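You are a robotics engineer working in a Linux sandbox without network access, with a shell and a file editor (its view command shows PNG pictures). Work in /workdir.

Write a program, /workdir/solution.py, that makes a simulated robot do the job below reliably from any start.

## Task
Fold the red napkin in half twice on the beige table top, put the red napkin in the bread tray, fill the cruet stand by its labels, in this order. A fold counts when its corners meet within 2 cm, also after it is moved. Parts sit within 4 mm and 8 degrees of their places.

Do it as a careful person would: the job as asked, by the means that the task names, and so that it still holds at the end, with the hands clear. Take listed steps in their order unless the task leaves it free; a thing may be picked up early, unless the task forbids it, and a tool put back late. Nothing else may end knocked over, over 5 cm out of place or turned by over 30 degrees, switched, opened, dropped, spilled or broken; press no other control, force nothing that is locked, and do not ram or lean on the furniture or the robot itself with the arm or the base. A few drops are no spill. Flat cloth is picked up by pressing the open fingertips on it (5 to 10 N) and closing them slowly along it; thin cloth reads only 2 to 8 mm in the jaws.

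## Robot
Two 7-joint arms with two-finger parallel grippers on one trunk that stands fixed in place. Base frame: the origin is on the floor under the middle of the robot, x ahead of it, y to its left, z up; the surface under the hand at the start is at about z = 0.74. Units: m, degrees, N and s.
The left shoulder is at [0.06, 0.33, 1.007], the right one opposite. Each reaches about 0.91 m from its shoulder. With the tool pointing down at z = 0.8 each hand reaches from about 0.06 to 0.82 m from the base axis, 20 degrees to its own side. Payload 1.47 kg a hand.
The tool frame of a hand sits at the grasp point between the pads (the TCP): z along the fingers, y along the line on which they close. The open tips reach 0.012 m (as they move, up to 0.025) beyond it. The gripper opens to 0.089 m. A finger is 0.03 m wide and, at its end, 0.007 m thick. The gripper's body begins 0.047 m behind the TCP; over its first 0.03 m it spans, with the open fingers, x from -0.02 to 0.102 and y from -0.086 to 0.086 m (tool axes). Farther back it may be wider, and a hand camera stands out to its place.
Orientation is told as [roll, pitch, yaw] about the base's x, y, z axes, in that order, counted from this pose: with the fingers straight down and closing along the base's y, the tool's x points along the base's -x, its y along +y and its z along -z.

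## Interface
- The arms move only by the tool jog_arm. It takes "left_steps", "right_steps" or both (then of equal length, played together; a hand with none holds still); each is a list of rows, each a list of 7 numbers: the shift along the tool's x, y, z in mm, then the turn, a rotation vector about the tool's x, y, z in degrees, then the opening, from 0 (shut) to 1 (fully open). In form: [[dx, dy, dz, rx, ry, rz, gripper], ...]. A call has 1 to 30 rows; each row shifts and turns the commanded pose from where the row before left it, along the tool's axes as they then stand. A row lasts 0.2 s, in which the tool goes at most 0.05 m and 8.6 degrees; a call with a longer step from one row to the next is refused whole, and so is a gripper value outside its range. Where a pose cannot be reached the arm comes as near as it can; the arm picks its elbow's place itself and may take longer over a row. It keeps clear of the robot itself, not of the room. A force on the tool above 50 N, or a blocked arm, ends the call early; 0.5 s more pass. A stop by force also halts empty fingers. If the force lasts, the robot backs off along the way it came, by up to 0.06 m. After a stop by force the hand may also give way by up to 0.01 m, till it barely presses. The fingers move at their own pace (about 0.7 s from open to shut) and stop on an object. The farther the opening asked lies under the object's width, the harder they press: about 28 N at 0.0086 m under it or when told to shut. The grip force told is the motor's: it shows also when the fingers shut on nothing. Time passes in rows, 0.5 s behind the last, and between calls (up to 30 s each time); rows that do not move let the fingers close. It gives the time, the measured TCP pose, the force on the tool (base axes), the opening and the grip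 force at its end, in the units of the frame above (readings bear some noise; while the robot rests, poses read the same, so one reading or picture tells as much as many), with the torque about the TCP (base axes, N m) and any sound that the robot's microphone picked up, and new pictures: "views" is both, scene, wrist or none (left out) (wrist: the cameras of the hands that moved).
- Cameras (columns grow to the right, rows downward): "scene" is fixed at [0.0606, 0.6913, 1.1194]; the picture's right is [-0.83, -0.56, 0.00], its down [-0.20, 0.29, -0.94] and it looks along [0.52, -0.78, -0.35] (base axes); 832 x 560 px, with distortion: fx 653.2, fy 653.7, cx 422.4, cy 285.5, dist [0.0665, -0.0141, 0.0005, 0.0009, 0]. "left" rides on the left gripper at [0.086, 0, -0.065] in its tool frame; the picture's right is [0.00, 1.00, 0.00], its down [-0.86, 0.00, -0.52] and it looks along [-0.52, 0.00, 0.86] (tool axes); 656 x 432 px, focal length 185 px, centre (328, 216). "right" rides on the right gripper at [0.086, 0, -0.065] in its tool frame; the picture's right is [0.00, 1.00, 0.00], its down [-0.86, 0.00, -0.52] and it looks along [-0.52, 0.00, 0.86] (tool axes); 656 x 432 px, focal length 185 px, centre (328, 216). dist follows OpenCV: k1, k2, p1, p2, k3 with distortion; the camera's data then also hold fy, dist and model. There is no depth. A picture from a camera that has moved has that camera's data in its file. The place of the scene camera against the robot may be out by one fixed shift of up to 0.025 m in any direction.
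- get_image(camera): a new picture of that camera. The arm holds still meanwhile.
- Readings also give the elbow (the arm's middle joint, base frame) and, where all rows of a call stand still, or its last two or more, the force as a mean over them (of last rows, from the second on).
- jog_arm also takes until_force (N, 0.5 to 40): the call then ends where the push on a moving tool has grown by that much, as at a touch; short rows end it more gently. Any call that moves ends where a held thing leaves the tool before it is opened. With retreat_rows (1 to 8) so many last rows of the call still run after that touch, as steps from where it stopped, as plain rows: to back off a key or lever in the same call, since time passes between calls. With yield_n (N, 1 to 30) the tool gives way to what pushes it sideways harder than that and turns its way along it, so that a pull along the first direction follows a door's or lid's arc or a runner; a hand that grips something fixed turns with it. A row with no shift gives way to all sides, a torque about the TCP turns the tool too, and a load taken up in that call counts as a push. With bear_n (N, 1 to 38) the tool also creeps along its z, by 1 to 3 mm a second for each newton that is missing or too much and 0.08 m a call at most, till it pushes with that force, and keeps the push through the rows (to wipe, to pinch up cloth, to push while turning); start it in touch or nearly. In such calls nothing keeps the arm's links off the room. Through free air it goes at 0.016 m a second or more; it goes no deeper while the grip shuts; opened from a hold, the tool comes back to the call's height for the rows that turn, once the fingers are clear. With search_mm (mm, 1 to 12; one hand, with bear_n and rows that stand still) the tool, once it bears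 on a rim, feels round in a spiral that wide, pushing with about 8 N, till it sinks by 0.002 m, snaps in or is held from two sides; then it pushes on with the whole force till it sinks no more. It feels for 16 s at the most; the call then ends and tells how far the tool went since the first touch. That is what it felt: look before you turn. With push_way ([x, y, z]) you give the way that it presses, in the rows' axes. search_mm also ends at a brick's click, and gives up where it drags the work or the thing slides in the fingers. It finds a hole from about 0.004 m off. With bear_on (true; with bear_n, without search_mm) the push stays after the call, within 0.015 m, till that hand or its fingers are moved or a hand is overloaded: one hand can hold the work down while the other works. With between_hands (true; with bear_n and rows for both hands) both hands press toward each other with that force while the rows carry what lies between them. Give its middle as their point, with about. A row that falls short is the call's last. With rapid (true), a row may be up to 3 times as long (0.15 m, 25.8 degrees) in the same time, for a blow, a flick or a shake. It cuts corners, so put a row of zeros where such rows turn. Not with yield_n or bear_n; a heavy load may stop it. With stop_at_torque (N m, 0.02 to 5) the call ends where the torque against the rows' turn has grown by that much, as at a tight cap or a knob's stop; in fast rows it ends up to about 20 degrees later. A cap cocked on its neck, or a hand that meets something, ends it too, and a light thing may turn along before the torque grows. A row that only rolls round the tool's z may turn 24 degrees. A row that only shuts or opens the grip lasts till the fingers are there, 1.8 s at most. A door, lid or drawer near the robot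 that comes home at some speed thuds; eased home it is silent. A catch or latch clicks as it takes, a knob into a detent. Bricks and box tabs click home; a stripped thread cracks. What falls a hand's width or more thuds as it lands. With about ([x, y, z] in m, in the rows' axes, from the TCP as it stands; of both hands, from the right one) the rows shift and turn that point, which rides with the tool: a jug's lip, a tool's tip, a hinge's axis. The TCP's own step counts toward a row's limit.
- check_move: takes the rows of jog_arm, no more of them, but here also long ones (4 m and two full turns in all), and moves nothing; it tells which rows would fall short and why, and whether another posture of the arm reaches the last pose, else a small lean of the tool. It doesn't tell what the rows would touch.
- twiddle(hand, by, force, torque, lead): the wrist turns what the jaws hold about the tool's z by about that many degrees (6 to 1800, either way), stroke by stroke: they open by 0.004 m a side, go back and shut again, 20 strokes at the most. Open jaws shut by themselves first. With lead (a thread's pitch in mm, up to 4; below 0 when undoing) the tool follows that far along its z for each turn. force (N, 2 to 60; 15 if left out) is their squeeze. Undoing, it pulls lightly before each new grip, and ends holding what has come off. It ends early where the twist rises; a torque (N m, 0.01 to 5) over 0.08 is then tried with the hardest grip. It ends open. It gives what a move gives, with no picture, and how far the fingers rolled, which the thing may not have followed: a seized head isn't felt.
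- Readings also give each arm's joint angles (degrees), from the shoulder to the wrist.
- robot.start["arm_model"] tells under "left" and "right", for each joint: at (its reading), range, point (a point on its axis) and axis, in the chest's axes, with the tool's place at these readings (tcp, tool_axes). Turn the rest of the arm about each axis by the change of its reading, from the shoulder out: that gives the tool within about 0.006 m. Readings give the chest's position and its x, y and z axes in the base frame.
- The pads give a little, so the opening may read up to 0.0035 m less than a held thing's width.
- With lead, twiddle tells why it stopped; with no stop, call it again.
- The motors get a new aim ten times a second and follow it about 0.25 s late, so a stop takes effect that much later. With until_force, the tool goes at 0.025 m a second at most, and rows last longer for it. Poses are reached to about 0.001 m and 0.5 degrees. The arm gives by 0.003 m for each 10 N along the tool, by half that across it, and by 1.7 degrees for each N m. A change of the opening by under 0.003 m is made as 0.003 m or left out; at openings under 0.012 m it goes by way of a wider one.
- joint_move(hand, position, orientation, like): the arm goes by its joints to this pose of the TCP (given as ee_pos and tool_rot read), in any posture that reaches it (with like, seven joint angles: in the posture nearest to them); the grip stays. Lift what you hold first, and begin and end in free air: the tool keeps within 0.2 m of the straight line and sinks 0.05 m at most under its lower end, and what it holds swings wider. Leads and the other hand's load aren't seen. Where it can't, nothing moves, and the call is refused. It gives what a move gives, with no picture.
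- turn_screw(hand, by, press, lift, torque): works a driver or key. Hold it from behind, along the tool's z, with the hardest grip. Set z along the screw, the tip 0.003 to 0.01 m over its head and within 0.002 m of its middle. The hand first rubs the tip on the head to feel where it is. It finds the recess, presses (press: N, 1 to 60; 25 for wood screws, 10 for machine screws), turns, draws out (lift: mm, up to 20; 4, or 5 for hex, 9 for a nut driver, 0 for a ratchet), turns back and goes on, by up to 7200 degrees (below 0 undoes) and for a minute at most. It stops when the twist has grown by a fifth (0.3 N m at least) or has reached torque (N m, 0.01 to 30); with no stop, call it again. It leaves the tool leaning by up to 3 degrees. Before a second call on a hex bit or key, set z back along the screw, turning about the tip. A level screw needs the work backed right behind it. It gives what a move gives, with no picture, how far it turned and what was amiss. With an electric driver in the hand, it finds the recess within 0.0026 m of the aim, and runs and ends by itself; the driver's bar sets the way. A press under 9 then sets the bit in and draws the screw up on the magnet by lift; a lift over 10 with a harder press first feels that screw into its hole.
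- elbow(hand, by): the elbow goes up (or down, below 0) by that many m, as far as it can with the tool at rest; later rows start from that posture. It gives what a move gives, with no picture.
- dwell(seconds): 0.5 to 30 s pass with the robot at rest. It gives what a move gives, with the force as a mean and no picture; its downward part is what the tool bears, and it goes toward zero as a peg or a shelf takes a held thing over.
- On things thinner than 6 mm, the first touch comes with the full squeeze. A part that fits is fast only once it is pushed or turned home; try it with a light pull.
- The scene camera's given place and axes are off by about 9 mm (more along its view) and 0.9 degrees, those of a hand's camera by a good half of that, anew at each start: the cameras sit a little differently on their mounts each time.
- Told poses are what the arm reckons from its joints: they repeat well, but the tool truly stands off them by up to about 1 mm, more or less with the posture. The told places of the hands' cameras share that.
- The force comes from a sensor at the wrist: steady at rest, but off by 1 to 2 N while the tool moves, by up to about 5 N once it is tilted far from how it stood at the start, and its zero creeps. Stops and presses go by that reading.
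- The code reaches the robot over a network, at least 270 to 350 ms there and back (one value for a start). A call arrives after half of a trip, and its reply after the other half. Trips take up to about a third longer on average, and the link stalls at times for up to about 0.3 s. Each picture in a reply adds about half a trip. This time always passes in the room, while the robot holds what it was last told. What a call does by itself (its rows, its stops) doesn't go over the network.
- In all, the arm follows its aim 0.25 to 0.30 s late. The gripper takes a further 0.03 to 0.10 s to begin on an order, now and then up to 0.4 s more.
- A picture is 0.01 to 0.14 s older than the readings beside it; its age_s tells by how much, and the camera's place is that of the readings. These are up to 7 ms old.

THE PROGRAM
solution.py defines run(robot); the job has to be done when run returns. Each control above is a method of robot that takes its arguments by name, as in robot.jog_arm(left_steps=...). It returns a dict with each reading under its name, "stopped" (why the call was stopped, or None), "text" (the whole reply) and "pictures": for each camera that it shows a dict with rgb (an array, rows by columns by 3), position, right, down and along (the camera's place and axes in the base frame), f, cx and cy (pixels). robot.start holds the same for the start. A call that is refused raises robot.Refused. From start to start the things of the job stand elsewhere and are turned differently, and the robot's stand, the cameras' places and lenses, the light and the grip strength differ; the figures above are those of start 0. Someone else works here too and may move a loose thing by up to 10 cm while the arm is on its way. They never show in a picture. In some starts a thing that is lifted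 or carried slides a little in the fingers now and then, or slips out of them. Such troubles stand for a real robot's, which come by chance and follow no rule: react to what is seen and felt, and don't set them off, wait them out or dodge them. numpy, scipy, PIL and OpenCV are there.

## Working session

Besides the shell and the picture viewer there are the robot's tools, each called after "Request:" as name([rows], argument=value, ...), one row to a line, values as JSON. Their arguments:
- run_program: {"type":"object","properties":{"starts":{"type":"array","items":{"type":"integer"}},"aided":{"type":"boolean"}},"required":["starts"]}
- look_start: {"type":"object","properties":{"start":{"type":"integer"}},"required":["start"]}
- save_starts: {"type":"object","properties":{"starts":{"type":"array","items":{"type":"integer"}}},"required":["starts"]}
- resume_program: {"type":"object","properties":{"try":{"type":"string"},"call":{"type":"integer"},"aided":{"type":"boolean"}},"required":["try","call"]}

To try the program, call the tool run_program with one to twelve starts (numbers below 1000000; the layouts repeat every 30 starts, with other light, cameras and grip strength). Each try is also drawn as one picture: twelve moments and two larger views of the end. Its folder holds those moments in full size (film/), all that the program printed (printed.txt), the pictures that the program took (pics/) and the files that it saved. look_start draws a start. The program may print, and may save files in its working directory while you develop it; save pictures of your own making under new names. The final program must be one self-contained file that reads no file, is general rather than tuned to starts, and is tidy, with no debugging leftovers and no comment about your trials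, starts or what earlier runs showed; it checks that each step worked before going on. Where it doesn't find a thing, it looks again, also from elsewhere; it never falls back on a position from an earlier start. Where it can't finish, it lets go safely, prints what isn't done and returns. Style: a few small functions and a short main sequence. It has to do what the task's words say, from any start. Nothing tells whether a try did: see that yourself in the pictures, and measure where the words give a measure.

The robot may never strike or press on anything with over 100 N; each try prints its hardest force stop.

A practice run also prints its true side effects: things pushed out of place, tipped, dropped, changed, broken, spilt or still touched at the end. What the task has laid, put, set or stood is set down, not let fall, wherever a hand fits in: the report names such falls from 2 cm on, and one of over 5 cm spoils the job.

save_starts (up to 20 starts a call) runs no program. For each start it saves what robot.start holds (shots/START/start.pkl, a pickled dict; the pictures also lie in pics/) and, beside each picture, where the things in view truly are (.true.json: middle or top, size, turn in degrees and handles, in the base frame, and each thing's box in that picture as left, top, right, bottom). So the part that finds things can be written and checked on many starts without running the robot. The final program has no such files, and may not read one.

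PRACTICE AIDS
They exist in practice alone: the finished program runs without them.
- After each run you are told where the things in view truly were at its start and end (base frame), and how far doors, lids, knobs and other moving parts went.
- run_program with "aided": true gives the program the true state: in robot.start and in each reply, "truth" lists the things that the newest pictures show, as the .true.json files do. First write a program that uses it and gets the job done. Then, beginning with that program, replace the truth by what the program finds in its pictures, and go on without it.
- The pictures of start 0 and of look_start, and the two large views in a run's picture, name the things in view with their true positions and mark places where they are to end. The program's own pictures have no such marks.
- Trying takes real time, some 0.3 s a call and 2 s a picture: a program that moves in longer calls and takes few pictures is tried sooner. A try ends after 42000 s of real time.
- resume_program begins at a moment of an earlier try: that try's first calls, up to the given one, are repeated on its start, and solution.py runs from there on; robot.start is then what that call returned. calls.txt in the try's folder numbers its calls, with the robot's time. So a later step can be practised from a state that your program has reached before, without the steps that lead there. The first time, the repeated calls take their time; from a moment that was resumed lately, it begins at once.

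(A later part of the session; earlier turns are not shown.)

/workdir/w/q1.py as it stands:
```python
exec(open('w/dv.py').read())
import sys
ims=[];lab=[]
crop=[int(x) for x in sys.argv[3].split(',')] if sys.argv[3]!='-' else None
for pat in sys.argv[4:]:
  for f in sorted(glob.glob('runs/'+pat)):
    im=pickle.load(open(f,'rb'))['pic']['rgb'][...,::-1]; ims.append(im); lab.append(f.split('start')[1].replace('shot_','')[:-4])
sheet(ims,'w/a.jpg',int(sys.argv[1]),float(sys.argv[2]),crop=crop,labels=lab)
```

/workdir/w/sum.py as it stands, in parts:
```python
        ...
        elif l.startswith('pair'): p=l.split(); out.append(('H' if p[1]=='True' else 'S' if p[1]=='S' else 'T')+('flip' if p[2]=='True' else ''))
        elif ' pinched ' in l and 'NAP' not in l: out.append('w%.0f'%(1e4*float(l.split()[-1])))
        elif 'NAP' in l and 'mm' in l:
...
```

Request:
run_program(starts=[248,278,308,338,255,285,315,345,259,289,319,349], aided=true)

```text
start 248: the program ran to its end; ended at 280 s after 132 calls; force stops 0; side effects: none; picture: runs/027_start248/film.png
truly, at the start (base frame, m): red napkin middle [0.452, 0.065, 0.76], its own corners [[0.389, 0.176, 0.745], [0.433, 0.081, 0.74], [0.526, 0.013, 0.741], [0.428, 0.127, 0.794]], 22% lying open; beige table top top [0.66, -0.05, 0.74], turned -90.0 degrees; set basket top [0.44, -0.25, 0.744], turned -90.0 degrees; salt cellar middle [0.601, -0.137, 0.771], turned -137.0 degrees; pepper pot middle [0.712, -0.348, 0.771], turned 23.0 degrees; oil cruet middle [0.783, -0.368, 0.787], turned -87.0 degrees; vinegar cruet middle [0.735, -0.198, 0.787], turned 29.0 degrees; herb shaker middle [0.675, 0.195, 0.771], turned 3.0 degrees; bread tray middle [0.44, -0.25, 0.757], turned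 -90.0 degrees; cruet stand middle [0.712, -0.02, 0.752], turned -90.0 degrees; drinks fridge door middle [0.43, -0.737, 0.956], turned to 0.0 degrees (shut 0.0, open 112.0)
truly, at the end (base frame, m): red napkin middle [0.458, -0.26, 0.748], its own corners [[0.54, -0.175, 0.749], [0.54, -0.213, 0.75], [0.554, -0.188, 0.746], [0.537, -0.177, 0.746]], 26% lying open; beige table top top [0.66, -0.05, 0.74], turned -90.0 degrees; set basket top [0.448, -0.253, 0.744], turned -91.0 degrees; salt cellar middle [0.601, -0.137, 0.771], turned -137.0 degrees; pepper pot middle [0.712, -0.348, 0.771], turned 23.0 degrees; oil cruet middle [0.783, -0.368, 0.787], turned -87.0 degrees; vinegar cruet middle [0.735, -0.198, 0.787], turned 29.0 degrees; herb shaker middle [0.675, 0.195, 0.771], turned 3.0 degrees; bread tray middle [0.448, -0.253, 0.757], turned -91.0 degrees; cruet stand middle [0.712, -0.02, 0.752], turned -90.0 degrees; cruet set leaflet middle [0.919, -0.05, 0.873], turned -90.0 degrees
truly, parts that move: drinks fridge door turns from 0 (shut) to 112 (open) degrees: 0 at the start, 0 to 0 on the way, 0 at the end; dough mixer guard turns from 0 (shut) to 80 (open) degrees: 0 at the start, 0 to 0 on the way, 0 at the end; dough mixer speed dial turns from 0 (shut) to 120 (open) degrees: 0 at the start, 0 to 0 on the way, 0 at the end

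start 278: the program ran to its end; ended at 194 s after 87 calls; force stops 0; side effects: none; picture: runs/027_start278/film.png
truly, at the start (base frame, m): red napkin middle [0.452, 0.065, 0.76], its own corners [[0.389, 0.176, 0.745], [0.433, 0.081, 0.74], [0.526, 0.013, 0.741], [0.428, 0.127, 0.794]], 22% lying open; beige table top top [0.66, -0.05, 0.74], turned -90.0 degrees; set basket top [0.44, -0.25, 0.744], turned -90.0 degrees; salt cellar middle [0.601, -0.137, 0.771], turned -137.0 degrees; pepper pot middle [0.712, -0.348, 0.771], turned 23.0 degrees; oil cruet middle [0.783, -0.368, 0.787], turned -87.0 degrees; vinegar cruet middle [0.735, -0.198, 0.787], turned 29.0 degrees; herb shaker middle [0.675, 0.195, 0.771], turned 3.0 degrees; drinks fridge door middle [0.43, -0.737, 0.956], turned to 0.0 degrees (shut 0.0, open 112.0); cruet stand middle [0.712, -0.02, 0.752], turned -90.0 degrees; drink can middle [0.62, -0.648, 0.852], turned -92.0 degrees; drink can middle [0.618, -0.56, 0.852], turned -91.0 degrees; drink can middle [0.619, -0.739, 0.852], turned -90.0 degrees
truly, at the end (base frame, m): red napkin middle [0.494, 0.119, 0.742], its own corners [[0.327, -0.049, 0.741], [0.329, 0.285, 0.741], [0.663, 0.286, 0.742], [0.637, -0.015, 0.743]], 96% lying open; beige table top top [0.66, -0.05, 0.74], turned -90.0 degrees; set basket top [0.44, -0.25, 0.744], turned -90.0 degrees; salt cellar middle [0.601, -0.137, 0.771], turned -137.0 degrees; pepper pot middle [0.712, -0.348, 0.771], turned 23.0 degrees; oil cruet middle [0.783, -0.368, 0.787], turned -87.0 degrees; vinegar cruet middle [0.735, -0.198, 0.787], turned 29.0 degrees; herb shaker middle [0.675, 0.195, 0.771], turned 3.0 degrees; cruet stand middle [0.712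, -0.02, 0.752], turned -90.0 degrees; dough mixer speed dial middle [0.638, 0.507, 0.68], turned to 0.0 degrees (shut 0.0, open 120.0); bread tray middle [0.44, -0.25, 0.757], turned -90.0 degrees; dough mixer guard middle [0.55, 0.453, 0.583], turned to 0.0 degrees (shut 0.0, open 80.0); cruet set leaflet middle [0.919, -0.05, 0.873], turned -90.0 degrees
truly, parts that move: drinks fridge door turns from 0 (shut) to 112 (open) degrees: 0 at the start, 0 to 0 on the way, 0 at the end; dough mixer guard turns from 0 (shut) to 80 (open) degrees: 0 at the start, 0 to 0 on the way, 0 at the end; dough mixer speed dial turns from 0 (shut) to 120 (open) degrees: 0 at the start, 0 to 0 on the way, 0 at the end

start 308: the program ran to its end; ended at 234 s after 116 calls; force stops 0; side effects: none; picture: runs/027_start308/film.png
truly, at the start (base frame, m): red napkin middle [0.452, 0.065, 0.76], its own corners [[0.389, 0.176, 0.745], [0.433, 0.081, 0.74], [0.526, 0.013, 0.741], [0.428, 0.127, 0.794]], 22% lying open; beige table top top [0.66, -0.05, 0.74], turned -90.0 degrees; set basket top [0.44, -0.25, 0.744], turned -90.0 degrees; salt cellar middle [0.601, -0.137, 0.771], turned -137.0 degrees; pepper pot middle [0.712, -0.348, 0.771], turned 23.0 degrees; oil cruet middle [0.783, -0.368, 0.787], turned -87.0 degrees; vinegar cruet middle [0.735, -0.198, 0.787], turned 29.0 degrees; herb shaker middle [0.675, 0.195, 0.771], turned 3.0 degrees; bread tray middle [0.44, -0.25, 0.757], turned -90.0 degrees; cruet stand middle [0.712, -0.02, 0.752], turned -90.0 degrees
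truly, at the end (base frame, m): red napkin middle [0.448, -0.273, 0.748], its own corners [[0.367, -0.18, 0.749], [0.374, -0.183, 0.745], [0.38, -0.194, 0.745], [0.372, -0.209, 0.745]], 26% lying open; beige table top top [0.66, -0.05, 0.74], turned -90.0 degrees; set basket top [0.44, -0.25, 0.744], turned -90.0 degrees; salt cellar middle [0.601, -0.137, 0.771], turned -137.0 degrees; pepper pot middle [0.712, -0.348, 0.771], turned 23.0 degrees; oil cruet middle [0.783, -0.368, 0.787], turned -87.0 degrees; vinegar cruet middle [0.735, -0.198, 0.787], turned 29.0 degrees; herb shaker middle [0.675, 0.195, 0.771], turned 3.0 degrees; bread tray middle [0.44, -0.25, 0.757], turned -90.0 degrees; cruet stand middle [0.712, -0.02, 0.752], turned -90.0 degrees
truly, parts that move: dough mixer guard turns from 0 (shut) to 80 (open) degrees: 0 at the start, 0 to 0 on the way, 0 at the end; dough mixer speed dial turns from 0 (shut) to 120 (open) degrees: 0 at the start, 0 to 0 on the way, 0 at the end; dough mixer hook turns from 0 (shut) to 180 (open) degrees: 0 at the start, 0 to 0 on the way, 0 at the end; drinks fridge door turns from 0 (shut) to 112 (open) degrees: 0 at the start, 0 to 0 on the way, 0 at the end

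start 338: the program ran to its end; ended at 341 s after 152 calls; force stops 0; side effects: none; picture: runs/027_start338/film.png
truly, at the start (base frame, m): red napkin middle [0.452, 0.065, 0.76], its own corners [[0.389, 0.176, 0.745], [0.433, 0.081, 0.74], [0.526, 0.013, 0.741], [0.428, 0.127, 0.794]], 22% lying open; beige table top top [0.66, -0.05, 0.74], turned -90.0 degrees; set basket top [0.44, -0.25, 0.744], turned -90.0 degrees; salt cellar middle [0.601, -0.137, 0.771], turned -137.0 degrees; pepper pot middle [0.712, -0.348, 0.771], turned 23.0 degrees; oil cruet middle [0.783, -0.368, 0.787], turned -87.0 degrees; vinegar cruet middle [0.735, -0.198, 0.787], turned 29.0 degrees; herb shaker middle [0.675, 0.195, 0.771], turned 3.0 degrees; bread tray middle [0.44, -0.25, 0.757], turned -90.0 degrees; cruet stand middle [0.712, -0.02, 0.752], turned -90.0 degrees
truly, at the end (base frame, m): red napkin middle [0.445, -0.284, 0.751], its own corners [[0.384, -0.203, 0.746], [0.412, -0.206, 0.749], [0.372, -0.206, 0.747], [0.361, -0.198, 0.745]], 24% lying open; beige table top top [0.66, -0.05, 0.74], turned -90.0 degrees; set basket top [0.44, -0.25, 0.744], turned -90.0 degrees; salt cellar middle [0.601, -0.137, 0.771], turned -137.0 degrees; pepper pot middle [0.712, -0.348, 0.771], turned 23.0 degrees; oil cruet middle [0.783, -0.368, 0.787], turned -87.0 degrees; vinegar cruet middle [0.735, -0.198, 0.787], turned 29.0 degrees; herb shaker middle [0.682, 0.191, 0.771], turned -1.0 degrees; bread tray middle [0.44, -0.25, 0.757], turned -90.0 degrees; cruet stand middle [0.712, -0.02, 0.752], turned -90.0 degrees
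truly, parts that move: dough mixer guard turns from 0 (shut) to 80 (open) degrees: 0 at the start, 0 to 0 on the way, 0 at the end; dough mixer speed dial turns from 0 (shut) to 120 (open) degrees: 0 at the start, 0 to 0 on the way, 0 at the end; drinks fridge door turns from 0 (shut) to 112 (open) degrees: 0 at the start, 0 to 0 on the way, 0 at the end

start 255: the program ran to its end; ended at 350 s after 160 calls; force stops 0; side effects: none; picture: runs/027_start255/film.png
truly, at the start (base frame, m): red napkin middle [0.494, 0.176, 0.758], its own corners [[0.4, 0.266, 0.759], [0.472, 0.192, 0.741], [0.584, 0.123, 0.741], [0.462, 0.236, 0.772]], 22% lying open; beige table top top [0.66, 0.05, 0.74], turned -90.0 degrees; set basket top [0.427, -0.15, 0.744], turned -93.0 degrees; salt cellar middle [0.653, -0.237, 0.771], turned -123.0 degrees; pepper pot middle [0.619, -0.002, 0.771], turned 119.0 degrees; oil cruet middle [0.724, -0.211, 0.787], turned -72.0 degrees; vinegar cruet middle [0.668, -0.09, 0.787], turned 39.0 degrees; herb shaker middle [0.733, 0.26, 0.771], turned 95.0 degrees; drinks fridge door middle [0.43, -0.637, 0.956], turned to 0.0 degrees (shut 0.0, open 112.0); drink can middle [0.619, -0.639, 0.852], turned -90.0 degrees; drink can middle [0.62, -0.548, 0.852], turned -92.0 degrees; drink can middle [0.618, -0.46, 0.852], turned -91.0 degrees; drink can middle [0.699, -0.55, 0.852], turned -92.0 degrees; drink can middle [0.7, -0.641, 0.852], turned -92.0 degrees; drink can middle [0.698, -0.459, 0.852], turned -90.0 degrees; bread tray middle [0.427, -0.15, 0.757], turned -93.0 degrees
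truly, at the end (base frame, m): red napkin middle [0.433, -0.158, 0.749], its own corners [[0.516, -0.087, 0.746], [0.482, -0.094, 0.746], [0.535, -0.116, 0.745], [0.517, -0.088, 0.748]], 27% lying open; beige table top top [0.66, 0.05, 0.74], turned -90.0 degrees; set basket top [0.427, -0.15, 0.744], turned -93.0 degrees; salt cellar middle [0.653, -0.237, 0.771], turned -123.0 degrees; pepper pot middle [0.619, -0.002, 0.771], turned 119.0 degrees; oil cruet middle [0.724, -0.211, 0.787], turned -72.0 degrees; vinegar cruet middle [0.668, -0.09, 0.787], turned 39.0 degrees; herb shaker middle [0.733, 0.26, 0.771], turned 95.0 degrees; bread tray middle [0.427, -0.15, 0.757], turned -93.0 degrees; cruet stand middle [0.714, 0.08, 0.752], turned -91.0 degrees; cruet set leaflet middle [0.915, 0.066, 0.873], turned -90.0 degrees
truly, parts that move: drinks fridge door turns from 0 (shut) to 112 (open) degrees: 0 at the start, 0 to 0 on the way, 0 at the end; dough mixer guard turns from 0 (shut) to 80 (open) degrees: 0 at the start, 0 to 0 on the way, 0 at the end; dough mixer speed dial turns from 0 (shut) to 120 (open) degrees: 0 at the start, 0 to 0 on the way, 0 at the end

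start 285: the program ran to its end; ended at 267 s after 121 calls; force stops 0; side effects: none; picture: runs/027_start285/film.png
truly, at the start (base frame, m): red napkin middle [0.494, 0.176, 0.758], its own corners [[0.4, 0.266, 0.759], [0.472, 0.192, 0.741], [0.584, 0.122, 0.741], [0.462, 0.236, 0.772]], 22% lying open; beige table top top [0.66, 0.05, 0.74], turned -90.0 degrees; set basket top [0.427, -0.15, 0.744], turned -93.0 degrees; salt cellar middle [0.652, -0.237, 0.771], turned -123.0 degrees; pepper pot middle [0.619, -0.003, 0.771], turned 119.0 degrees; oil cruet middle [0.724, -0.211, 0.787], turned -72.0 degrees; vinegar cruet middle [0.668, -0.09, 0.787], turned 39.0 degrees; herb shaker middle [0.733, 0.26, 0.771], turned 95.0 degrees; drinks fridge door middle [0.43, -0.638, 0.956], turned to 0.0 degrees (shut 0.0, open 112.0); drink can middle [0.619, -0.64, 0.852], turned -90.0 degrees; drink can middle [0.62, -0.548, 0.852], turned -92.0 degrees; drink can middle [0.617, -0.46, 0.852], turned -91.0 degrees; drink can middle [0.699, -0.55, 0.852], turned -92.0 degrees; drink can middle [0.7, -0.642, 0.852], turned -92.0 degrees; drink can middle [0.698, -0.459, 0.852], turned -90.0 degrees; cruet stand middle [0.712, 0.08, 0.752], turned -90.0 degrees
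truly, at the end (base frame, m): red napkin middle [0.423, -0.209, 0.753], its own corners [[0.313, -0.139, 0.745], [0.355, -0.107, 0.745], [0.367, -0.16, 0.745], [0.349, -0.162, 0.745]], 27% lying open; beige table top top [0.66, 0.05, 0.74], turned -90.0 degrees; set basket top [0.421, -0.161, 0.744], turned -92.0 degrees; salt cellar middle [0.652, -0.237, 0.771], turned -123.0 degrees; pepper pot middle [0.619, -0.003, 0.771], turned 119.0 degrees; oil cruet middle [0.724, -0.211, 0.787], turned -72.0 degrees; vinegar cruet middle [0.668, -0.09, 0.787], turned 39.0 degrees; herb shaker middle [0.733, 0.26, 0.771], turned 95.0 degrees; bread tray middle [0.421, -0.161, 0.757], turned -92.0 degrees
truly, parts that move: drinks fridge door turns from 0 (shut) to 112 (open) degrees: 0 at the start, 0 to 0 on the way, 0 at the end; dough mixer guard turns from 0 (shut) to 80 (open) degrees: 0 at the start, 0 to 0 on the way, 0 at the end; dough mixer speed dial turns from 0 (shut) to 120 (open) degrees: 0 at the start, 0 to 0 on the way, 0 at the end; dough mixer hook turns from 0 (shut) to 180 (open) degrees: 0 at the start, 0 to 0 on the way, 0 at the end

start 315: the program ran to its end; ended at 297 s after 132 calls; force stops 0; side effects: none; picture: runs/027_start315/film.png
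truly, at the start (base frame, m): red napkin middle [0.494, 0.176, 0.758], its own corners [[0.4, 0.266, 0.759], [0.472, 0.192, 0.741], [0.584, 0.122, 0.741], [0.462, 0.236, 0.772]], 22% lying open; beige table top top [0.66, 0.05, 0.74], turned -90.0 degrees; set basket top [0.427, -0.15, 0.744], turned -93.0 degrees; salt cellar middle [0.652, -0.237, 0.771], turned -123.0 degrees; pepper pot middle [0.619, -0.003, 0.771], turned 119.0 degrees; oil cruet middle [0.724, -0.211, 0.787], turned -72.0 degrees; vinegar cruet middle [0.668, -0.09, 0.787], turned 39.0 degrees; herb shaker middle [0.733, 0.26, 0.771], turned 95.0 degrees; bread tray middle [0.427, -0.15, 0.757], turned -93.0 degrees; cruet stand middle [0.712, 0.08, 0.752], turned -90.0 degrees; drinks fridge door middle [0.43, -0.638, 0.956], turned to 0.0 degrees (shut 0.0, open 112.0)
truly, at the end (base frame, m): red napkin middle [0.431, -0.167, 0.749], its own corners [[0.364, -0.062, 0.745], [0.37, -0.077, 0.746], [0.353, -0.112, 0.745], [0.359, -0.104, 0.757]], 26% lying open; beige table top top [0.66, 0.05, 0.74], turned -90.0 degrees; set basket top [0.427, -0.15, 0.744], turned -93.0 degrees; salt cellar middle [0.652, -0.237, 0.771], turned -123.0 degrees; pepper pot middle [0.619, -0.003, 0.771], turned 119.0 degrees; oil cruet middle [0.724, -0.211, 0.787], turned -72.0 degrees; vinegar cruet middle [0.668, -0.09, 0.787], turned 39.0 degrees; herb shaker middle [0.733, 0.26, 0.771], turned 95.0 degrees; bread tray middle [0.427, -0.15, 0.757], turned -93.0 degrees; cruet stand middle [0.714, 0.079, 0.752], turned -91.0 degrees
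truly, parts that move: drinks fridge door turns from 0 (shut) to 112 (open) degrees: 0 at the start, 0 to 0 on the way, 0 at the end; dough mixer guard turns from 0 (shut) to 80 (open) degrees: 0 at the start, 0 to 0 on the way, 0 at the end; dough mixer speed dial turns from 0 (shut) to 120 (open) degrees: 0 at the start, 0 to 0 on the way, 0 at the end

start 345: the program ran to its end; ended at 234 s after 110 calls; force stops 0; side effects: none; picture: runs/027_start345/film.png
truly, at the start (base frame, m): red napkin middle [0.494, 0.176, 0.758], its own corners [[0.4, 0.266, 0.759], [0.472, 0.192, 0.741], [0.584, 0.123, 0.741], [0.462, 0.236, 0.772]], 22% lying open; beige table top top [0.66, 0.05, 0.74], turned -90.0 degrees; set basket top [0.427, -0.15, 0.744], turned -93.0 degrees; salt cellar middle [0.653, -0.237, 0.771], turned -123.0 degrees; pepper pot middle [0.619, -0.002, 0.771], turned 119.0 degrees; oil cruet middle [0.724, -0.211, 0.787], turned -72.0 degrees; vinegar cruet middle [0.668, -0.09, 0.787], turned 39.0 degrees; herb shaker middle [0.733, 0.26, 0.771], turned 95.0 degrees; bread tray middle [0.427, -0.15, 0.757], turned -93.0 degrees; drinks fridge door middle [0.43, -0.637, 0.956], turned to 0.0 degrees (shut 0.0, open 112.0)
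truly, at the end (base frame, m): red napkin middle [0.436, -0.182, 0.752], its own corners [[0.516, -0.122, 0.746], [0.49, -0.103, 0.746], [0.455, -0.129, 0.748], [0.517, -0.101, 0.745]], 23% lying open; beige table top top [0.66, 0.05, 0.74], turned -90.0 degrees; set basket top [0.427, -0.15, 0.744], turned -93.0 degrees; salt cellar middle [0.653, -0.237, 0.771], turned -123.0 degrees; pepper pot middle [0.619, -0.002, 0.771], turned 119.0 degrees; oil cruet middle [0.724, -0.211, 0.787], turned -72.0 degrees; vinegar cruet middle [0.668, -0.09, 0.787], turned 39.0 degrees; herb shaker middle [0.733, 0.26, 0.771], turned 95.0 degrees; bread tray middle [0.427, -0.15, 0.757], turned -93.0 degrees; cruet stand middle [0.712, 0.08, 0.752], turned -90.0 degrees
truly, parts that move: drinks fridge door turns from 0 (shut) to 112 (open) degrees: 0 at the start, 0 to 0 on the way, 0 at the end; dough mixer guard turns from 0 (shut) to 80 (open) degrees: 0 at the start, 0 to 0 on the way, 0 at the end; dough mixer speed dial turns from 0 (shut) to 120 (open) degrees: 0 at the start, 0 to 0 on the way, 0 at the end; dough mixer hook turns from 0 (shut) to 180 (open) degrees: 0 at the start, 0 to 0 on the way, 0 at the end

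start 259: the program ran to its end; ended at 320 s after 143 calls; force stops 0; side effects: none; picture: runs/027_start259/film.png
truly, at the start (base frame, m): red napkin middle [0.511, 0.116, 0.758], its own corners [[0.42, 0.214, 0.748], [0.493, 0.136, 0.741], [0.626, 0.076, 0.741], [0.464, 0.164, 0.783]], 23% lying open; beige table top top [0.61, -0.05, 0.74], turned -90.0 degrees; set basket top [0.39, -0.221, 0.744], turned -79.0 degrees; salt cellar middle [0.583, -0.351, 0.771], turned 50.0 degrees; pepper pot middle [0.57, -0.226, 0.771], turned 49.0 degrees; oil cruet middle [0.64, -0.311, 0.787], turned 97.0 degrees; vinegar cruet middle [0.652, -0.246, 0.787], turned 121.0 degrees; herb shaker middle [0.739, 0.066, 0.771], turned 113.0 degrees; cruet stand middle [0.662, -0.02, 0.752], turned -90.0 degrees; bread tray middle [0.39, -0.221, 0.757], turned -79.0 degrees
truly, at the end (base frame, m): red napkin middle [0.388, -0.241, 0.748], its own corners [[0.419, -0.136, 0.745], [0.424, -0.124, 0.745], [0.444, -0.138, 0.745], [0.434, -0.153, 0.745]], 27% lying open; beige table top top [0.61, -0.05, 0.74], turned -90.0 degrees; set basket top [0.39, -0.221, 0.744], turned -79.0 degrees; salt cellar middle [0.583, -0.351, 0.771], turned 50.0 degrees; pepper pot middle [0.57, -0.226, 0.771], turned 49.0 degrees; oil cruet middle [0.64, -0.311, 0.787], turned 97.0 degrees; vinegar cruet middle [0.652, -0.246, 0.787], turned 121.0 degrees; herb shaker middle [0.739, 0.066, 0.771], turned 113.0 degrees; bread tray middle [0.39, -0.221, 0.757], turned -79.0 degrees; cruet stand middle [0.663, -0.02, 0.752], turned -90.0 degrees
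truly, parts that move: dough mixer guard turns from 0 (shut) to 80 (open) degrees: 0 at the start, 0 to 0 on the way, 0 at the end; dough mixer speed dial turns from 0 (shut) to 120 (open) degrees: 0 at the start, 0 to 0 on the way, 0 at the end

start 289: the program ran to its end; ended at 245 s after 102 calls; force stops 0; side effects: none; picture: runs/027_start289/film.png
truly, at the start (base frame, m): red napkin middle [0.511, 0.116, 0.758], its own corners [[0.42, 0.214, 0.748], [0.493, 0.136, 0.741], [0.626, 0.076, 0.741], [0.464, 0.164, 0.783]], 23% lying open; beige table top top [0.61, -0.05, 0.74], turned -90.0 degrees; set basket top [0.39, -0.221, 0.744], turned -79.0 degrees; salt cellar middle [0.583, -0.351, 0.771], turned 50.0 degrees; pepper pot middle [0.57, -0.226, 0.771], turned 49.0 degrees; oil cruet middle [0.64, -0.311, 0.787], turned 97.0 degrees; vinegar cruet middle [0.652, -0.246, 0.787], turned 121.0 degrees; herb shaker middle [0.739, 0.066, 0.771], turned 113.0 degrees; bread tray middle [0.39, -0.221, 0.757], turned -79.0 degrees
truly, at the end (base frame, m): red napkin middle [0.456, 0.137, 0.743], its own corners [[0.511, 0.272, 0.741], [0.356, 0.308, 0.765], [0.272, 0.007, 0.746], [0.599, -0.044, 0.741]], 82% lying open; beige table top top [0.61, -0.05, 0.74], turned -90.0 degrees; set basket top [0.39, -0.221, 0.744], turned -79.0 degrees; salt cellar middle [0.583, -0.351, 0.771], turned 50.0 degrees; pepper pot middle [0.57, -0.226, 0.771], turned 49.0 degrees; oil cruet middle [0.64, -0.311, 0.787], turned 97.0 degrees; vinegar cruet middle [0.652, -0.246, 0.787], turned 121.0 degrees; herb shaker middle [0.739, 0.066, 0.771], turned 113.0 degrees; cruet stand middle [0.662, -0.02, 0.752], turned -90.0 degrees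; bread tray middle [0.39, -0.221, 0.757], turned -79.0 degrees; dough mixer speed dial middle [0.588, 0.507, 0.68], turned to 0.0 degrees (shut 0.0, open 120.0); cruet set leaflet middle [0.871, -0.057, 0.873], turned -90.0 degrees; dough mixer guard middle [0.5, 0.453, 0.583], turned to 0.0 degrees (shut 0.0, open 80.0)
truly, parts that move: dough mixer guard turns from 0 (shut) to 80 (open) degrees: 0 at the start, 0 to 0 on the way, 0 at the end; dough mixer speed dial turns from 0 (shut) to 120 (open) degrees: 0 at the start, 0 to 0 on the way, 0 at the end

start 319: the program ran to its end; ended at 308 s after 145 calls; force stops 1, the hardest at 53 N; side effects: none; picture: runs/027_start319/film.png
truly, at the start (base frame, m): red napkin middle [0.511, 0.116, 0.758], its own corners [[0.42, 0.214, 0.748], [0.493, 0.136, 0.741], [0.626, 0.076, 0.741], [0.464, 0.164, 0.783]], 23% lying open; beige table top top [0.61, -0.05, 0.74], turned -90.0 degrees; set basket top [0.39, -0.221, 0.744], turned -79.0 degrees; salt cellar middle [0.583, -0.351, 0.771], turned 50.0 degrees; pepper pot middle [0.57, -0.226, 0.771], turned 49.0 degrees; oil cruet middle [0.64, -0.311, 0.787], turned 97.0 degrees; vinegar cruet middle [0.652, -0.246, 0.787], turned 121.0 degrees; herb shaker middle [0.739, 0.066, 0.771], turned 113.0 degrees; bread tray middle [0.39, -0.221, 0.757], turned -79.0 degrees; cruet stand middle [0.662, -0.02, 0.752], turned -90.0 degrees
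truly, at the end (base frame, m): red napkin middle [0.392, -0.21, 0.748], its own corners [[0.292, -0.109, 0.751], [0.329, -0.172, 0.748], [0.318, -0.204, 0.749], [0.29, -0.107, 0.75]], 31% lying open; beige table top top [0.61, -0.05, 0.74], turned -90.0 degrees; set basket top [0.384, -0.206, 0.744], turned -81.0 degrees; salt cellar middle [0.583, -0.351, 0.771], turned 50.0 degrees; pepper pot middle [0.57, -0.226, 0.771], turned 49.0 degrees; oil cruet middle [0.64, -0.311, 0.787], turned 97.0 degrees; vinegar cruet middle [0.652, -0.246, 0.787], turned 121.0 degrees; herb shaker middle [0.739, 0.066, 0.771], turned 113.0 degrees; bread tray middle [0.384, -0.206, 0.757], turned -81.0 degrees; cruet stand middle [0.662, -0.02, 0.752], turned -90.0 degrees
truly, parts that move: dough mixer guard turns from 0 (shut) to 80 (open) degrees: 0 at the start, 0 to 0 on the way, 0 at the end; dough mixer speed dial turns from 0 (shut) to 120 (open) degrees: 0 at the start, 0 to 0 on the way, 0 at the end

start 349: the program ran to its end; ended at 259 s after 124 calls; force stops 0; side effects: none; picture: runs/027_start349/film.png
truly, at the start (base frame, m): red napkin middle [0.511, 0.116, 0.758], its own corners [[0.42, 0.214, 0.748], [0.493, 0.136, 0.741], [0.626, 0.076, 0.741], [0.464, 0.164, 0.783]], 23% lying open; beige table top top [0.61, -0.05, 0.74], turned -90.0 degrees; set basket top [0.39, -0.221, 0.744], turned -79.0 degrees; salt cellar middle [0.583, -0.351, 0.771], turned 50.0 degrees; pepper pot middle [0.57, -0.226, 0.771], turned 49.0 degrees; oil cruet middle [0.64, -0.311, 0.787], turned 97.0 degrees; vinegar cruet middle [0.652, -0.246, 0.787], turned 121.0 degrees; herb shaker middle [0.739, 0.066, 0.771], turned 113.0 degrees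; drinks fridge door middle [0.38, -0.737, 0.956], turned to 0.0 degrees (shut 0.0, open 112.0); drink can middle [0.57, -0.648, 0.852], turned -92.0 degrees; cruet stand middle [0.662, -0.02, 0.752], turned -90.0 degrees; drink can middle [0.569, -0.739, 0.852], turned -90.0 degrees; drink can middle [0.568, -0.56, 0.852], turned -91.0 degrees; bread tray middle [0.39, -0.221, 0.757], turned -79.0 degrees; drink can middle [0.649, -0.65, 0.852], turned -92.0 degrees; drink can middle [0.65, -0.741, 0.852], turned -92.0 degrees
truly, at the end (base frame, m): red napkin middle [0.406, -0.253, 0.751], its own corners [[0.299, -0.192, 0.745], [0.329, -0.188, 0.745], [0.333, -0.194, 0.745], [0.309, -0.216, 0.745]], 24% lying open; beige table top top [0.61, -0.05, 0.74], turned -90.0 degrees; set basket top [0.39, -0.221, 0.744], turned -79.0 degrees; salt cellar middle [0.583, -0.351, 0.771], turned 50.0 degrees; pepper pot middle [0.57, -0.226, 0.771], turned 49.0 degrees; oil cruet middle [0.64, -0.311, 0.787], turned 97.0 degrees; vinegar cruet middle [0.652, -0.246, 0.787], turned 121.0 degrees; herb shaker middle [0.739, 0.066, 0.771], turned 113.0 degrees; bread tray middle [0.39, -0.221, 0.757], turned -79.0 degrees; cruet stand middle [0.662, -0.02, 0.752], turned -90.0 degrees
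truly, parts that move: drinks fridge door turns from 0 (shut) to 112 (open) degrees: 0 at the start, 0 to 0 on the way, 0 at the end; dough mixer guard turns from 0 (shut) to 80 (open) degrees: 0 at the start, 0 to 0 on the way, 0 at the end; dough mixer speed dial turns from 0 (shut) to 120 (open) degrees: 0 at the start, 0 to 0 on the way, 0 at the end; dough mixer hook turns from 0 (shut) to 180 (open) degrees: 0 at the start, 0 to 0 on the way, 0 at the end
```

```bash
cd /workdir; sed -i "s/elif ' pinched ' in l and 'NAP' not in l: out.append('w%.0f'%(1e4\*float(l.split()\[-1\])))/elif l.startswith(('CHEW','VAR')): out.append(l.strip())\n        elif ' pinched ' in l and 'NAP' not in l: out.append('w%.0f'%(1e4*float(l.split()[-1])))/" w/sum.py; python3 w/sum.py '027*' 1 | sed 's/|R0.*|R2 /|R2 /; s/ #[0-9]*//g' | cut -c1-800
```

```text
027_start248  |R2 a0.89 H w19 w19  |R3 a1.0 [325 332 d460/472] VAR 0 w19 w19 laid[21 25]  |RF1 a0.497 [4 20] w29 w19  |RF2 a0.454 [2 15] w29 w24 hang<20 22 35> laid<12 12 50>  |RF2 a0.259 <10 12 50> slid<9 12 49> w29 w888 hang<5 21 36> laid<6 20 39> tray<6 20 39> SHORT [('left', array([ 0.537, -0.203,  0.797,  0.244, 11.636, 12.081] SHORT [('left', array([ 0.54 , -0.199,  0.833,  0.155, 11.954, 11.858] probed<5 19 38>
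027_start255  |R2 a0.729 H w80 w27  |R3 a0.87 H w36 w36  |R4 a0.868 H w24 w20  |R5 a1.032 [322 330 d458/465] VAR 0 w20 w20 laid[24 31]  |RF1 a0.496 [2 33] w20 w20  |RF2 a0.479 [17 33] w24 w27 hang<23 27 37> laid<7 21 51>  |RF2 a0.261 <7 21 52> slid<6 21 50> w76 w888 hang<1 27 32> laid<5 32 53> tray<5 31 53> probed<2 33 57>
027_start259  |R2 a0.317 H w23 w29  |R3 a0.615 H w20 w20  |R4 a1.006 [324 332 d456/471] VAR 0 w20 w20 laid[35 35]  |RF1 a0.515 [5 13] w20 w20  |RF2 a0.489 [7 11] CHEW [0.0023, 0.0093] w23 w29 hang<14 19 39> laid<16 18 40>  |RF2 a0.267 <16 18 40> slid<16 19 40> w96 w887 hang<16 19 35> laid<14 16 31> tray<14 16 31> probed<13 18 31>
027_start278  |R2 a0.806 H w19 w24  |R3 a0.966 [271 329 d405/469] S  |R4 a0.975 [270 330 d408/472] H w19 w27  |R5 a0.951 [275 334 d414/475] H w19 w19  |R6 a1.003 [309 335 d435/475] S <run_path>.Failed: the napkin does not lie flat
027_start285  |R2 a1.009 [323 329 d453/471] VAR 1 w20 w24 laid[3 11]  |RF1 a0.499 [2 12] w20 w20  |RF2 a0.477 [1 26] CHEW [0.0028, 0.008] w28 w24 hang<14 16 43> laid<24 38 58>  |RF2 a0.298 <24 43 58> slid<25 46 61> w40 w888 hang<13 54 102> laid<18 41 56> tray<18 41 56> SHORT [('left', array([  0.323,  -0.133,   0.797,  -3.303, -11.097,  1 SHORT [('left', array([  0.321,  -0.155,   0.797,  -2.813, -11.301,  1 probed<18 43 58>
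027_start289  |R2 a0.536 H w33 w20  |R3 a0.657 H w23 w20  |R4 a0.965 [279 332 d401/458] H w23 w20  |R5 a0.919 H w106 w20  |R6 a0.891 H w20 w20 <run_path>.Failed: the napkin does not lie flat
027_start308  |R2 a0.996 [301 330 d440/468] S  |R3 a1.007 [310 329 d447/469] VAR 2 w21 w21 laid[24 25]  |RF1 a0.496 [5 13] SHORT [('left', array([  0.536,   0.28 ,   0.781, 118.796,   2.369,  - w31 w23 hang[13 21] laid<13 14 27>  |RF2 a0.269 <4 21 37> slid<3 20 35> w47 w889 hang<2 17 34> laid<9 11 30> tray<9 10 29> SHORT [('left', array([ 0.44 , -0.266,  0.826,  0.156, -2.107,  2.393] probed<9 13 30>
027_start315 STOP:right hand): the arm was blocked; the commanded pose is now the measur  |R2 a0.743 H w23 w21  |R3 a0.959 [304 330 d434/468] S  |R4 a0.981 [313 331 d440/470] VAR 2 w21 w21 laid[20 30]  |RF1 a0.51 [8 9] w36 w23 hang[10 14] laid<14 24 45>  |RF2 a0.264 <14 19 43> slid<16 19 38> w27 w888 hang<13 16 46> laid<16 17 52> tray<16 16 51> probed<16 16 51>
027_start319  |R2 a0.647 H w27 w32  |R3 a0.801 H w24 w19  |R4 a1.01 [319 324 d445/466] S  |R5 a1.026 [322 331 d452/470] VAR 2 w19 w19 laid[26 44]  |RF1 a0.5 [15 16] w32 w27 STOP:n row 5 (right hand): the force on the tool passed its limit at 53 N ( hang[13 14] half<9 21 87> SHORT [('left', array([  0.358,   0.164,   0.77 , -72.46 ,   0.361,  - laid<7 22 89> SHORT [('left', array([ 0.412,  0.194,  1.033, 84.371,  4.159,  3.512]  |RF2 a0.188 <5 25 89> slid<6 28 88> w32 w864 hang<1 35 98> laid<4 33 104> tray<4 34 100> probed<3 34 101>
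027_start338  |R2 a0.483 H w20 w27  |R3 a0.699 H w20 w27  |R4 a0.806 H w20 w20  |R5 a0.995 [324 332 d458/467] VAR 3 w20 w20 laid[2 6]  |RF1 a0.531 [18 22] w27 w27 hang[31 37] laid<16 30 71>  |RF2 a0.244 <11 36 81> slid<12 36 80> w48 w887 hang<18 23 56> laid<13 15 51> tray<12 14 52> SHORT [('left', array([ 0.441, -0.28 ,  0.83 , -0.001, -0.3  ,  0.2  ] probed<12 14 52>
027_start345  |R2 a1.037 [323 331 d452/475] VAR 3 w92 w25 laid[14 31]  |RF1 a0.47 [5 49] w45 w28 hang[14 45] laid<19 27 61>  |RF2 a0.222 <32 33 62> slid<11 26 61> w48 w885 hang<21 21 63> laid<17 19 66> tray<17 18 65> probed<21 27 68>
027_start349  |R2 a0.646 H w20 w20  |R3 a1.032 [327 333 d460/475] VAR 3 w20 w20 laid[11 19]  |RF1 a0.517 [9 33] w24 w40 hang[34 50] laid<5 32 49>  |RF2 a0.267 <28 31 52> slid<19 32 49> w44 w884 hang<15 19 38> laid<11 25 32> tray<11 26 32> probed<7 26 34>
```

```bash
cd /workdir; python3 w/q1.py 5 0.6 170,170,700,520 '027*/shot_*scene_lookF2.pkl'; python3 w/r2.py '027*' | grep -v "span" | cut -c1-150
```

```text
027_start248
   half  fL(  -6    4 z 8)  HL(-140  -11 z76)  fR(   5   -1 z 2)  HR(-128   14 z76)
   laid  fL(   4    3 z11)  HL( -20   -3 z 8)  fR(   2   -0 z 1)  HR( -19    5 z 2)
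   end   fL(  25   -1 z17)  HL(   6   -3 z10)  fR(   9   -1 z 1)  HR(   6    3 z 2)
027_start255
   half  fL(   4    1 z 1)  HL(-128    8 z78)  fR(  -8   -0 z12)  HR(-132  -28 z72)
   laid  fL(   3   -0 z 1)  HL( -21    1 z 2)  fR(  -4    5 z12)  HR( -29  -12 z 3)
   end   fL(  10   -1 z 1)  HL(  10   -0 z 2)  fR(  -2    6 z10)  HR( -25  -16 z 2)
027_start259
   half  fL(  -1    2 z 2)  HL(-136   10 z87)  fR(   3    1 z 5)  HR(-137   -7 z75)
   laid  fL(   2   -2 z 4)  HL( -33   -2 z 6)  fR(  14    3 z 5)  HR( -21    6 z 1)
   end   fL(   9   -1 z 1)  HL(   4    0 z 3)  fR(  20    2 z 3)  HR(   7    4 z 4)
027_start278
027_start285
   half  fL(  -1    0 z 1)  HL(-137   13 z73)  fR(   4    1 z 1)  HR(-132   -6 z76)
   laid  fL(  -2    2 z 1)  HL(   0    1 z 0)  fR(  10    2 z-1)  HR(   1   -4 z 1)
   end   fL( -25    3 z 1)  HL( -13    2 z 1)  fR(  -1    3 z 0)  HR(  -1    2 z 2)
027_start289
027_start308
   half  fL(  -0   -2 z-2)  HL(-141   15 z76)  fR(   1   -0 z 0)  HR(-141   -9 z76)
   laid  fL(  -0   -1 z-3)  HL( -20   12 z 1)  fR(   3   -1 z 1)  HR( -22   -5 z 2)
   end   fL(   4   -4 z-4)  HL(   6    9 z-5)  fR(   6    1 z 0)  HR(   4   -4 z 1)
   half  fL(   2    2 z 1)  fL( -22   13 z 1)  HL(-120  -26 z87)  HL(-126  -14 z82)
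   laid  fL(  10    1 z 1)  fL( -14   13 z 1)  HL(   4   -3 z13)  HL(  -3    7 z 8)
   end   fL( -36   -2 z 1)  fL( -59   13 z 1)  HL( -22   14 z 5)  HL( -39   -2 z 2)
027_start315
   half  fL(  -9    0 z14)  HL(-139    9 z75)  fR(   6    6 z 2)  HR(-125    8 z76)
   laid  fL(  -7   -0 z15)  HL( -19    7 z 1)  fR(  11    6 z 5)  HR( -19    3 z 2)
   end   fL(  10   -1 z 7)  HL(   4    4 z 4)  fR(  15    6 z 2)  HR(   8    2 z 3)
   half  fR(   4    2 z 1)  fR(   7  -20 z 1)  HR(-125  -18 z71)  HR(-117  -25 z81)
   laid  fR(  18    3 z 1)  fR(  31  -17 z 1)  HR(  -8    5 z 3)  HR(  -5   -5 z12)
   end   fR(   6    3 z 1)  fR(  20  -16 z 1)  HR( -18    5 z 2)  HR( -10   -3 z10)
027_start319
   half  fL( -14    4 z 7)  HL(-141  -13 z76)  fR(   6    0 z 1)  HR(-135   28 z82)
   laid  fL(   5    5 z 6)  HL( -20   -1 z 7)  fR(  11   -6 z 1)  HR( -32    4 z 0)
   end   fL(  23    6 z 6)  HL(  10   -1 z11)  fR(   9   -3 z 1)  HR(  -6    3 z 3)
   half  fR( -65   12 z 1)  fR( -66    6 z 7)  HR( -77  -26 z64)  HR( -91  -20 z78)
   laid  fR( -65   12 z 1)  fR( -65    7 z 6)  HR(  16  -22 z 4)  HR(  -2  -12 z10)
   end   fR( -69   16 z 1)  fR( -68   13 z 5)  HR(  11  -23 z 6)  HR( -10  -15 z17)
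027_start338
   half  fL(  -1    4 z10)  HL(-146    6 z73)  fR(   1   -2 z 2)  HR(-144    4 z79)
   laid  fL(   3    2 z 8)  HL(   1    0 z 8)  fR(   4    1 z 1)  HR(  -0    5 z 2)
   end   fL(  -0    2 z 8)  HL(  16    7 z13)  fR( -15   -0 z 1)  HR(   7   -1 z 1)
   half  fR(   0    4 z 1)  fR( -37   28 z 1)  HR(-145  -10 z47)  HR(-150   19 z56)
   laid  fR(  10    2 z 1)  fR( -36   29 z 1)  HR(   7  -27 z 2)  HR(  -3   11 z 1)
   end   fR( -37   12 z 1)  fR( -89   28 z 1)  HR( -25  -22 z 1)  HR( -32   21 z 1)
027_start345
   half  fL(  -6    1 z 1)  HL(-145   -8 z89)  fR( -41   -8 z 1)  HR(-123    2 z86)
   laid  fL(   3  -12 z 1)  HL(  -8   -6 z 6)  fR( -41   -9 z 1)  HR( -12   -1 z 5)
   end   fL( -50  -16 z 1)  HL( -54  -13 z 2)  fR( -97   -9 z 1)  HR( -49   -6 z 1)
   half  fL( -20   20 z 4)  fL(   0    7 z 1)  HL(-153  -58 z68)  HL(-150  -13 z68)
   laid  fL(  -3   21 z 3)  fL(  21    7 z 3)  HL( -16  -39 z 6)  HL( -14    6 z 6)
   end   fL( -40   18 z 3)  fL( -20   -8 z 2)  HL( -62  -40 z 3)  HL( -69    4 z 3)
027_start349
   half  fL(  -2    1 z 1)  HL(-137    3 z74)  fR(   8   -4 z 0)  HR(-134  -10 z74)
   laid  fL(  -7    0 z 1)  HL(   2   -6 z-3)  fR(  17   -3 z-10)  HR(   1    2 z-2)
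   end   fL( -41   -1 z 1)  HL(  -9   -8 z 1)  fR(   2   -3 z-2)  HR(  -4    3 z-1)
   half  fL(  19  -40 z 1)  fL(  -4    3 z 4)  HL(-140    9 z57)  HL(-134  -22 z45)
   laid  fL(  16  -37 z 2)  fL(  -9    4 z 1)  HL(  -4    2 z 1)  HL( -16  -28 z 3)
   end   fL( -35  -33 z 1)  fL( -72   -1 z 1)  HL( -23    3 z 1)  HL( -64  -31 z 2)
```

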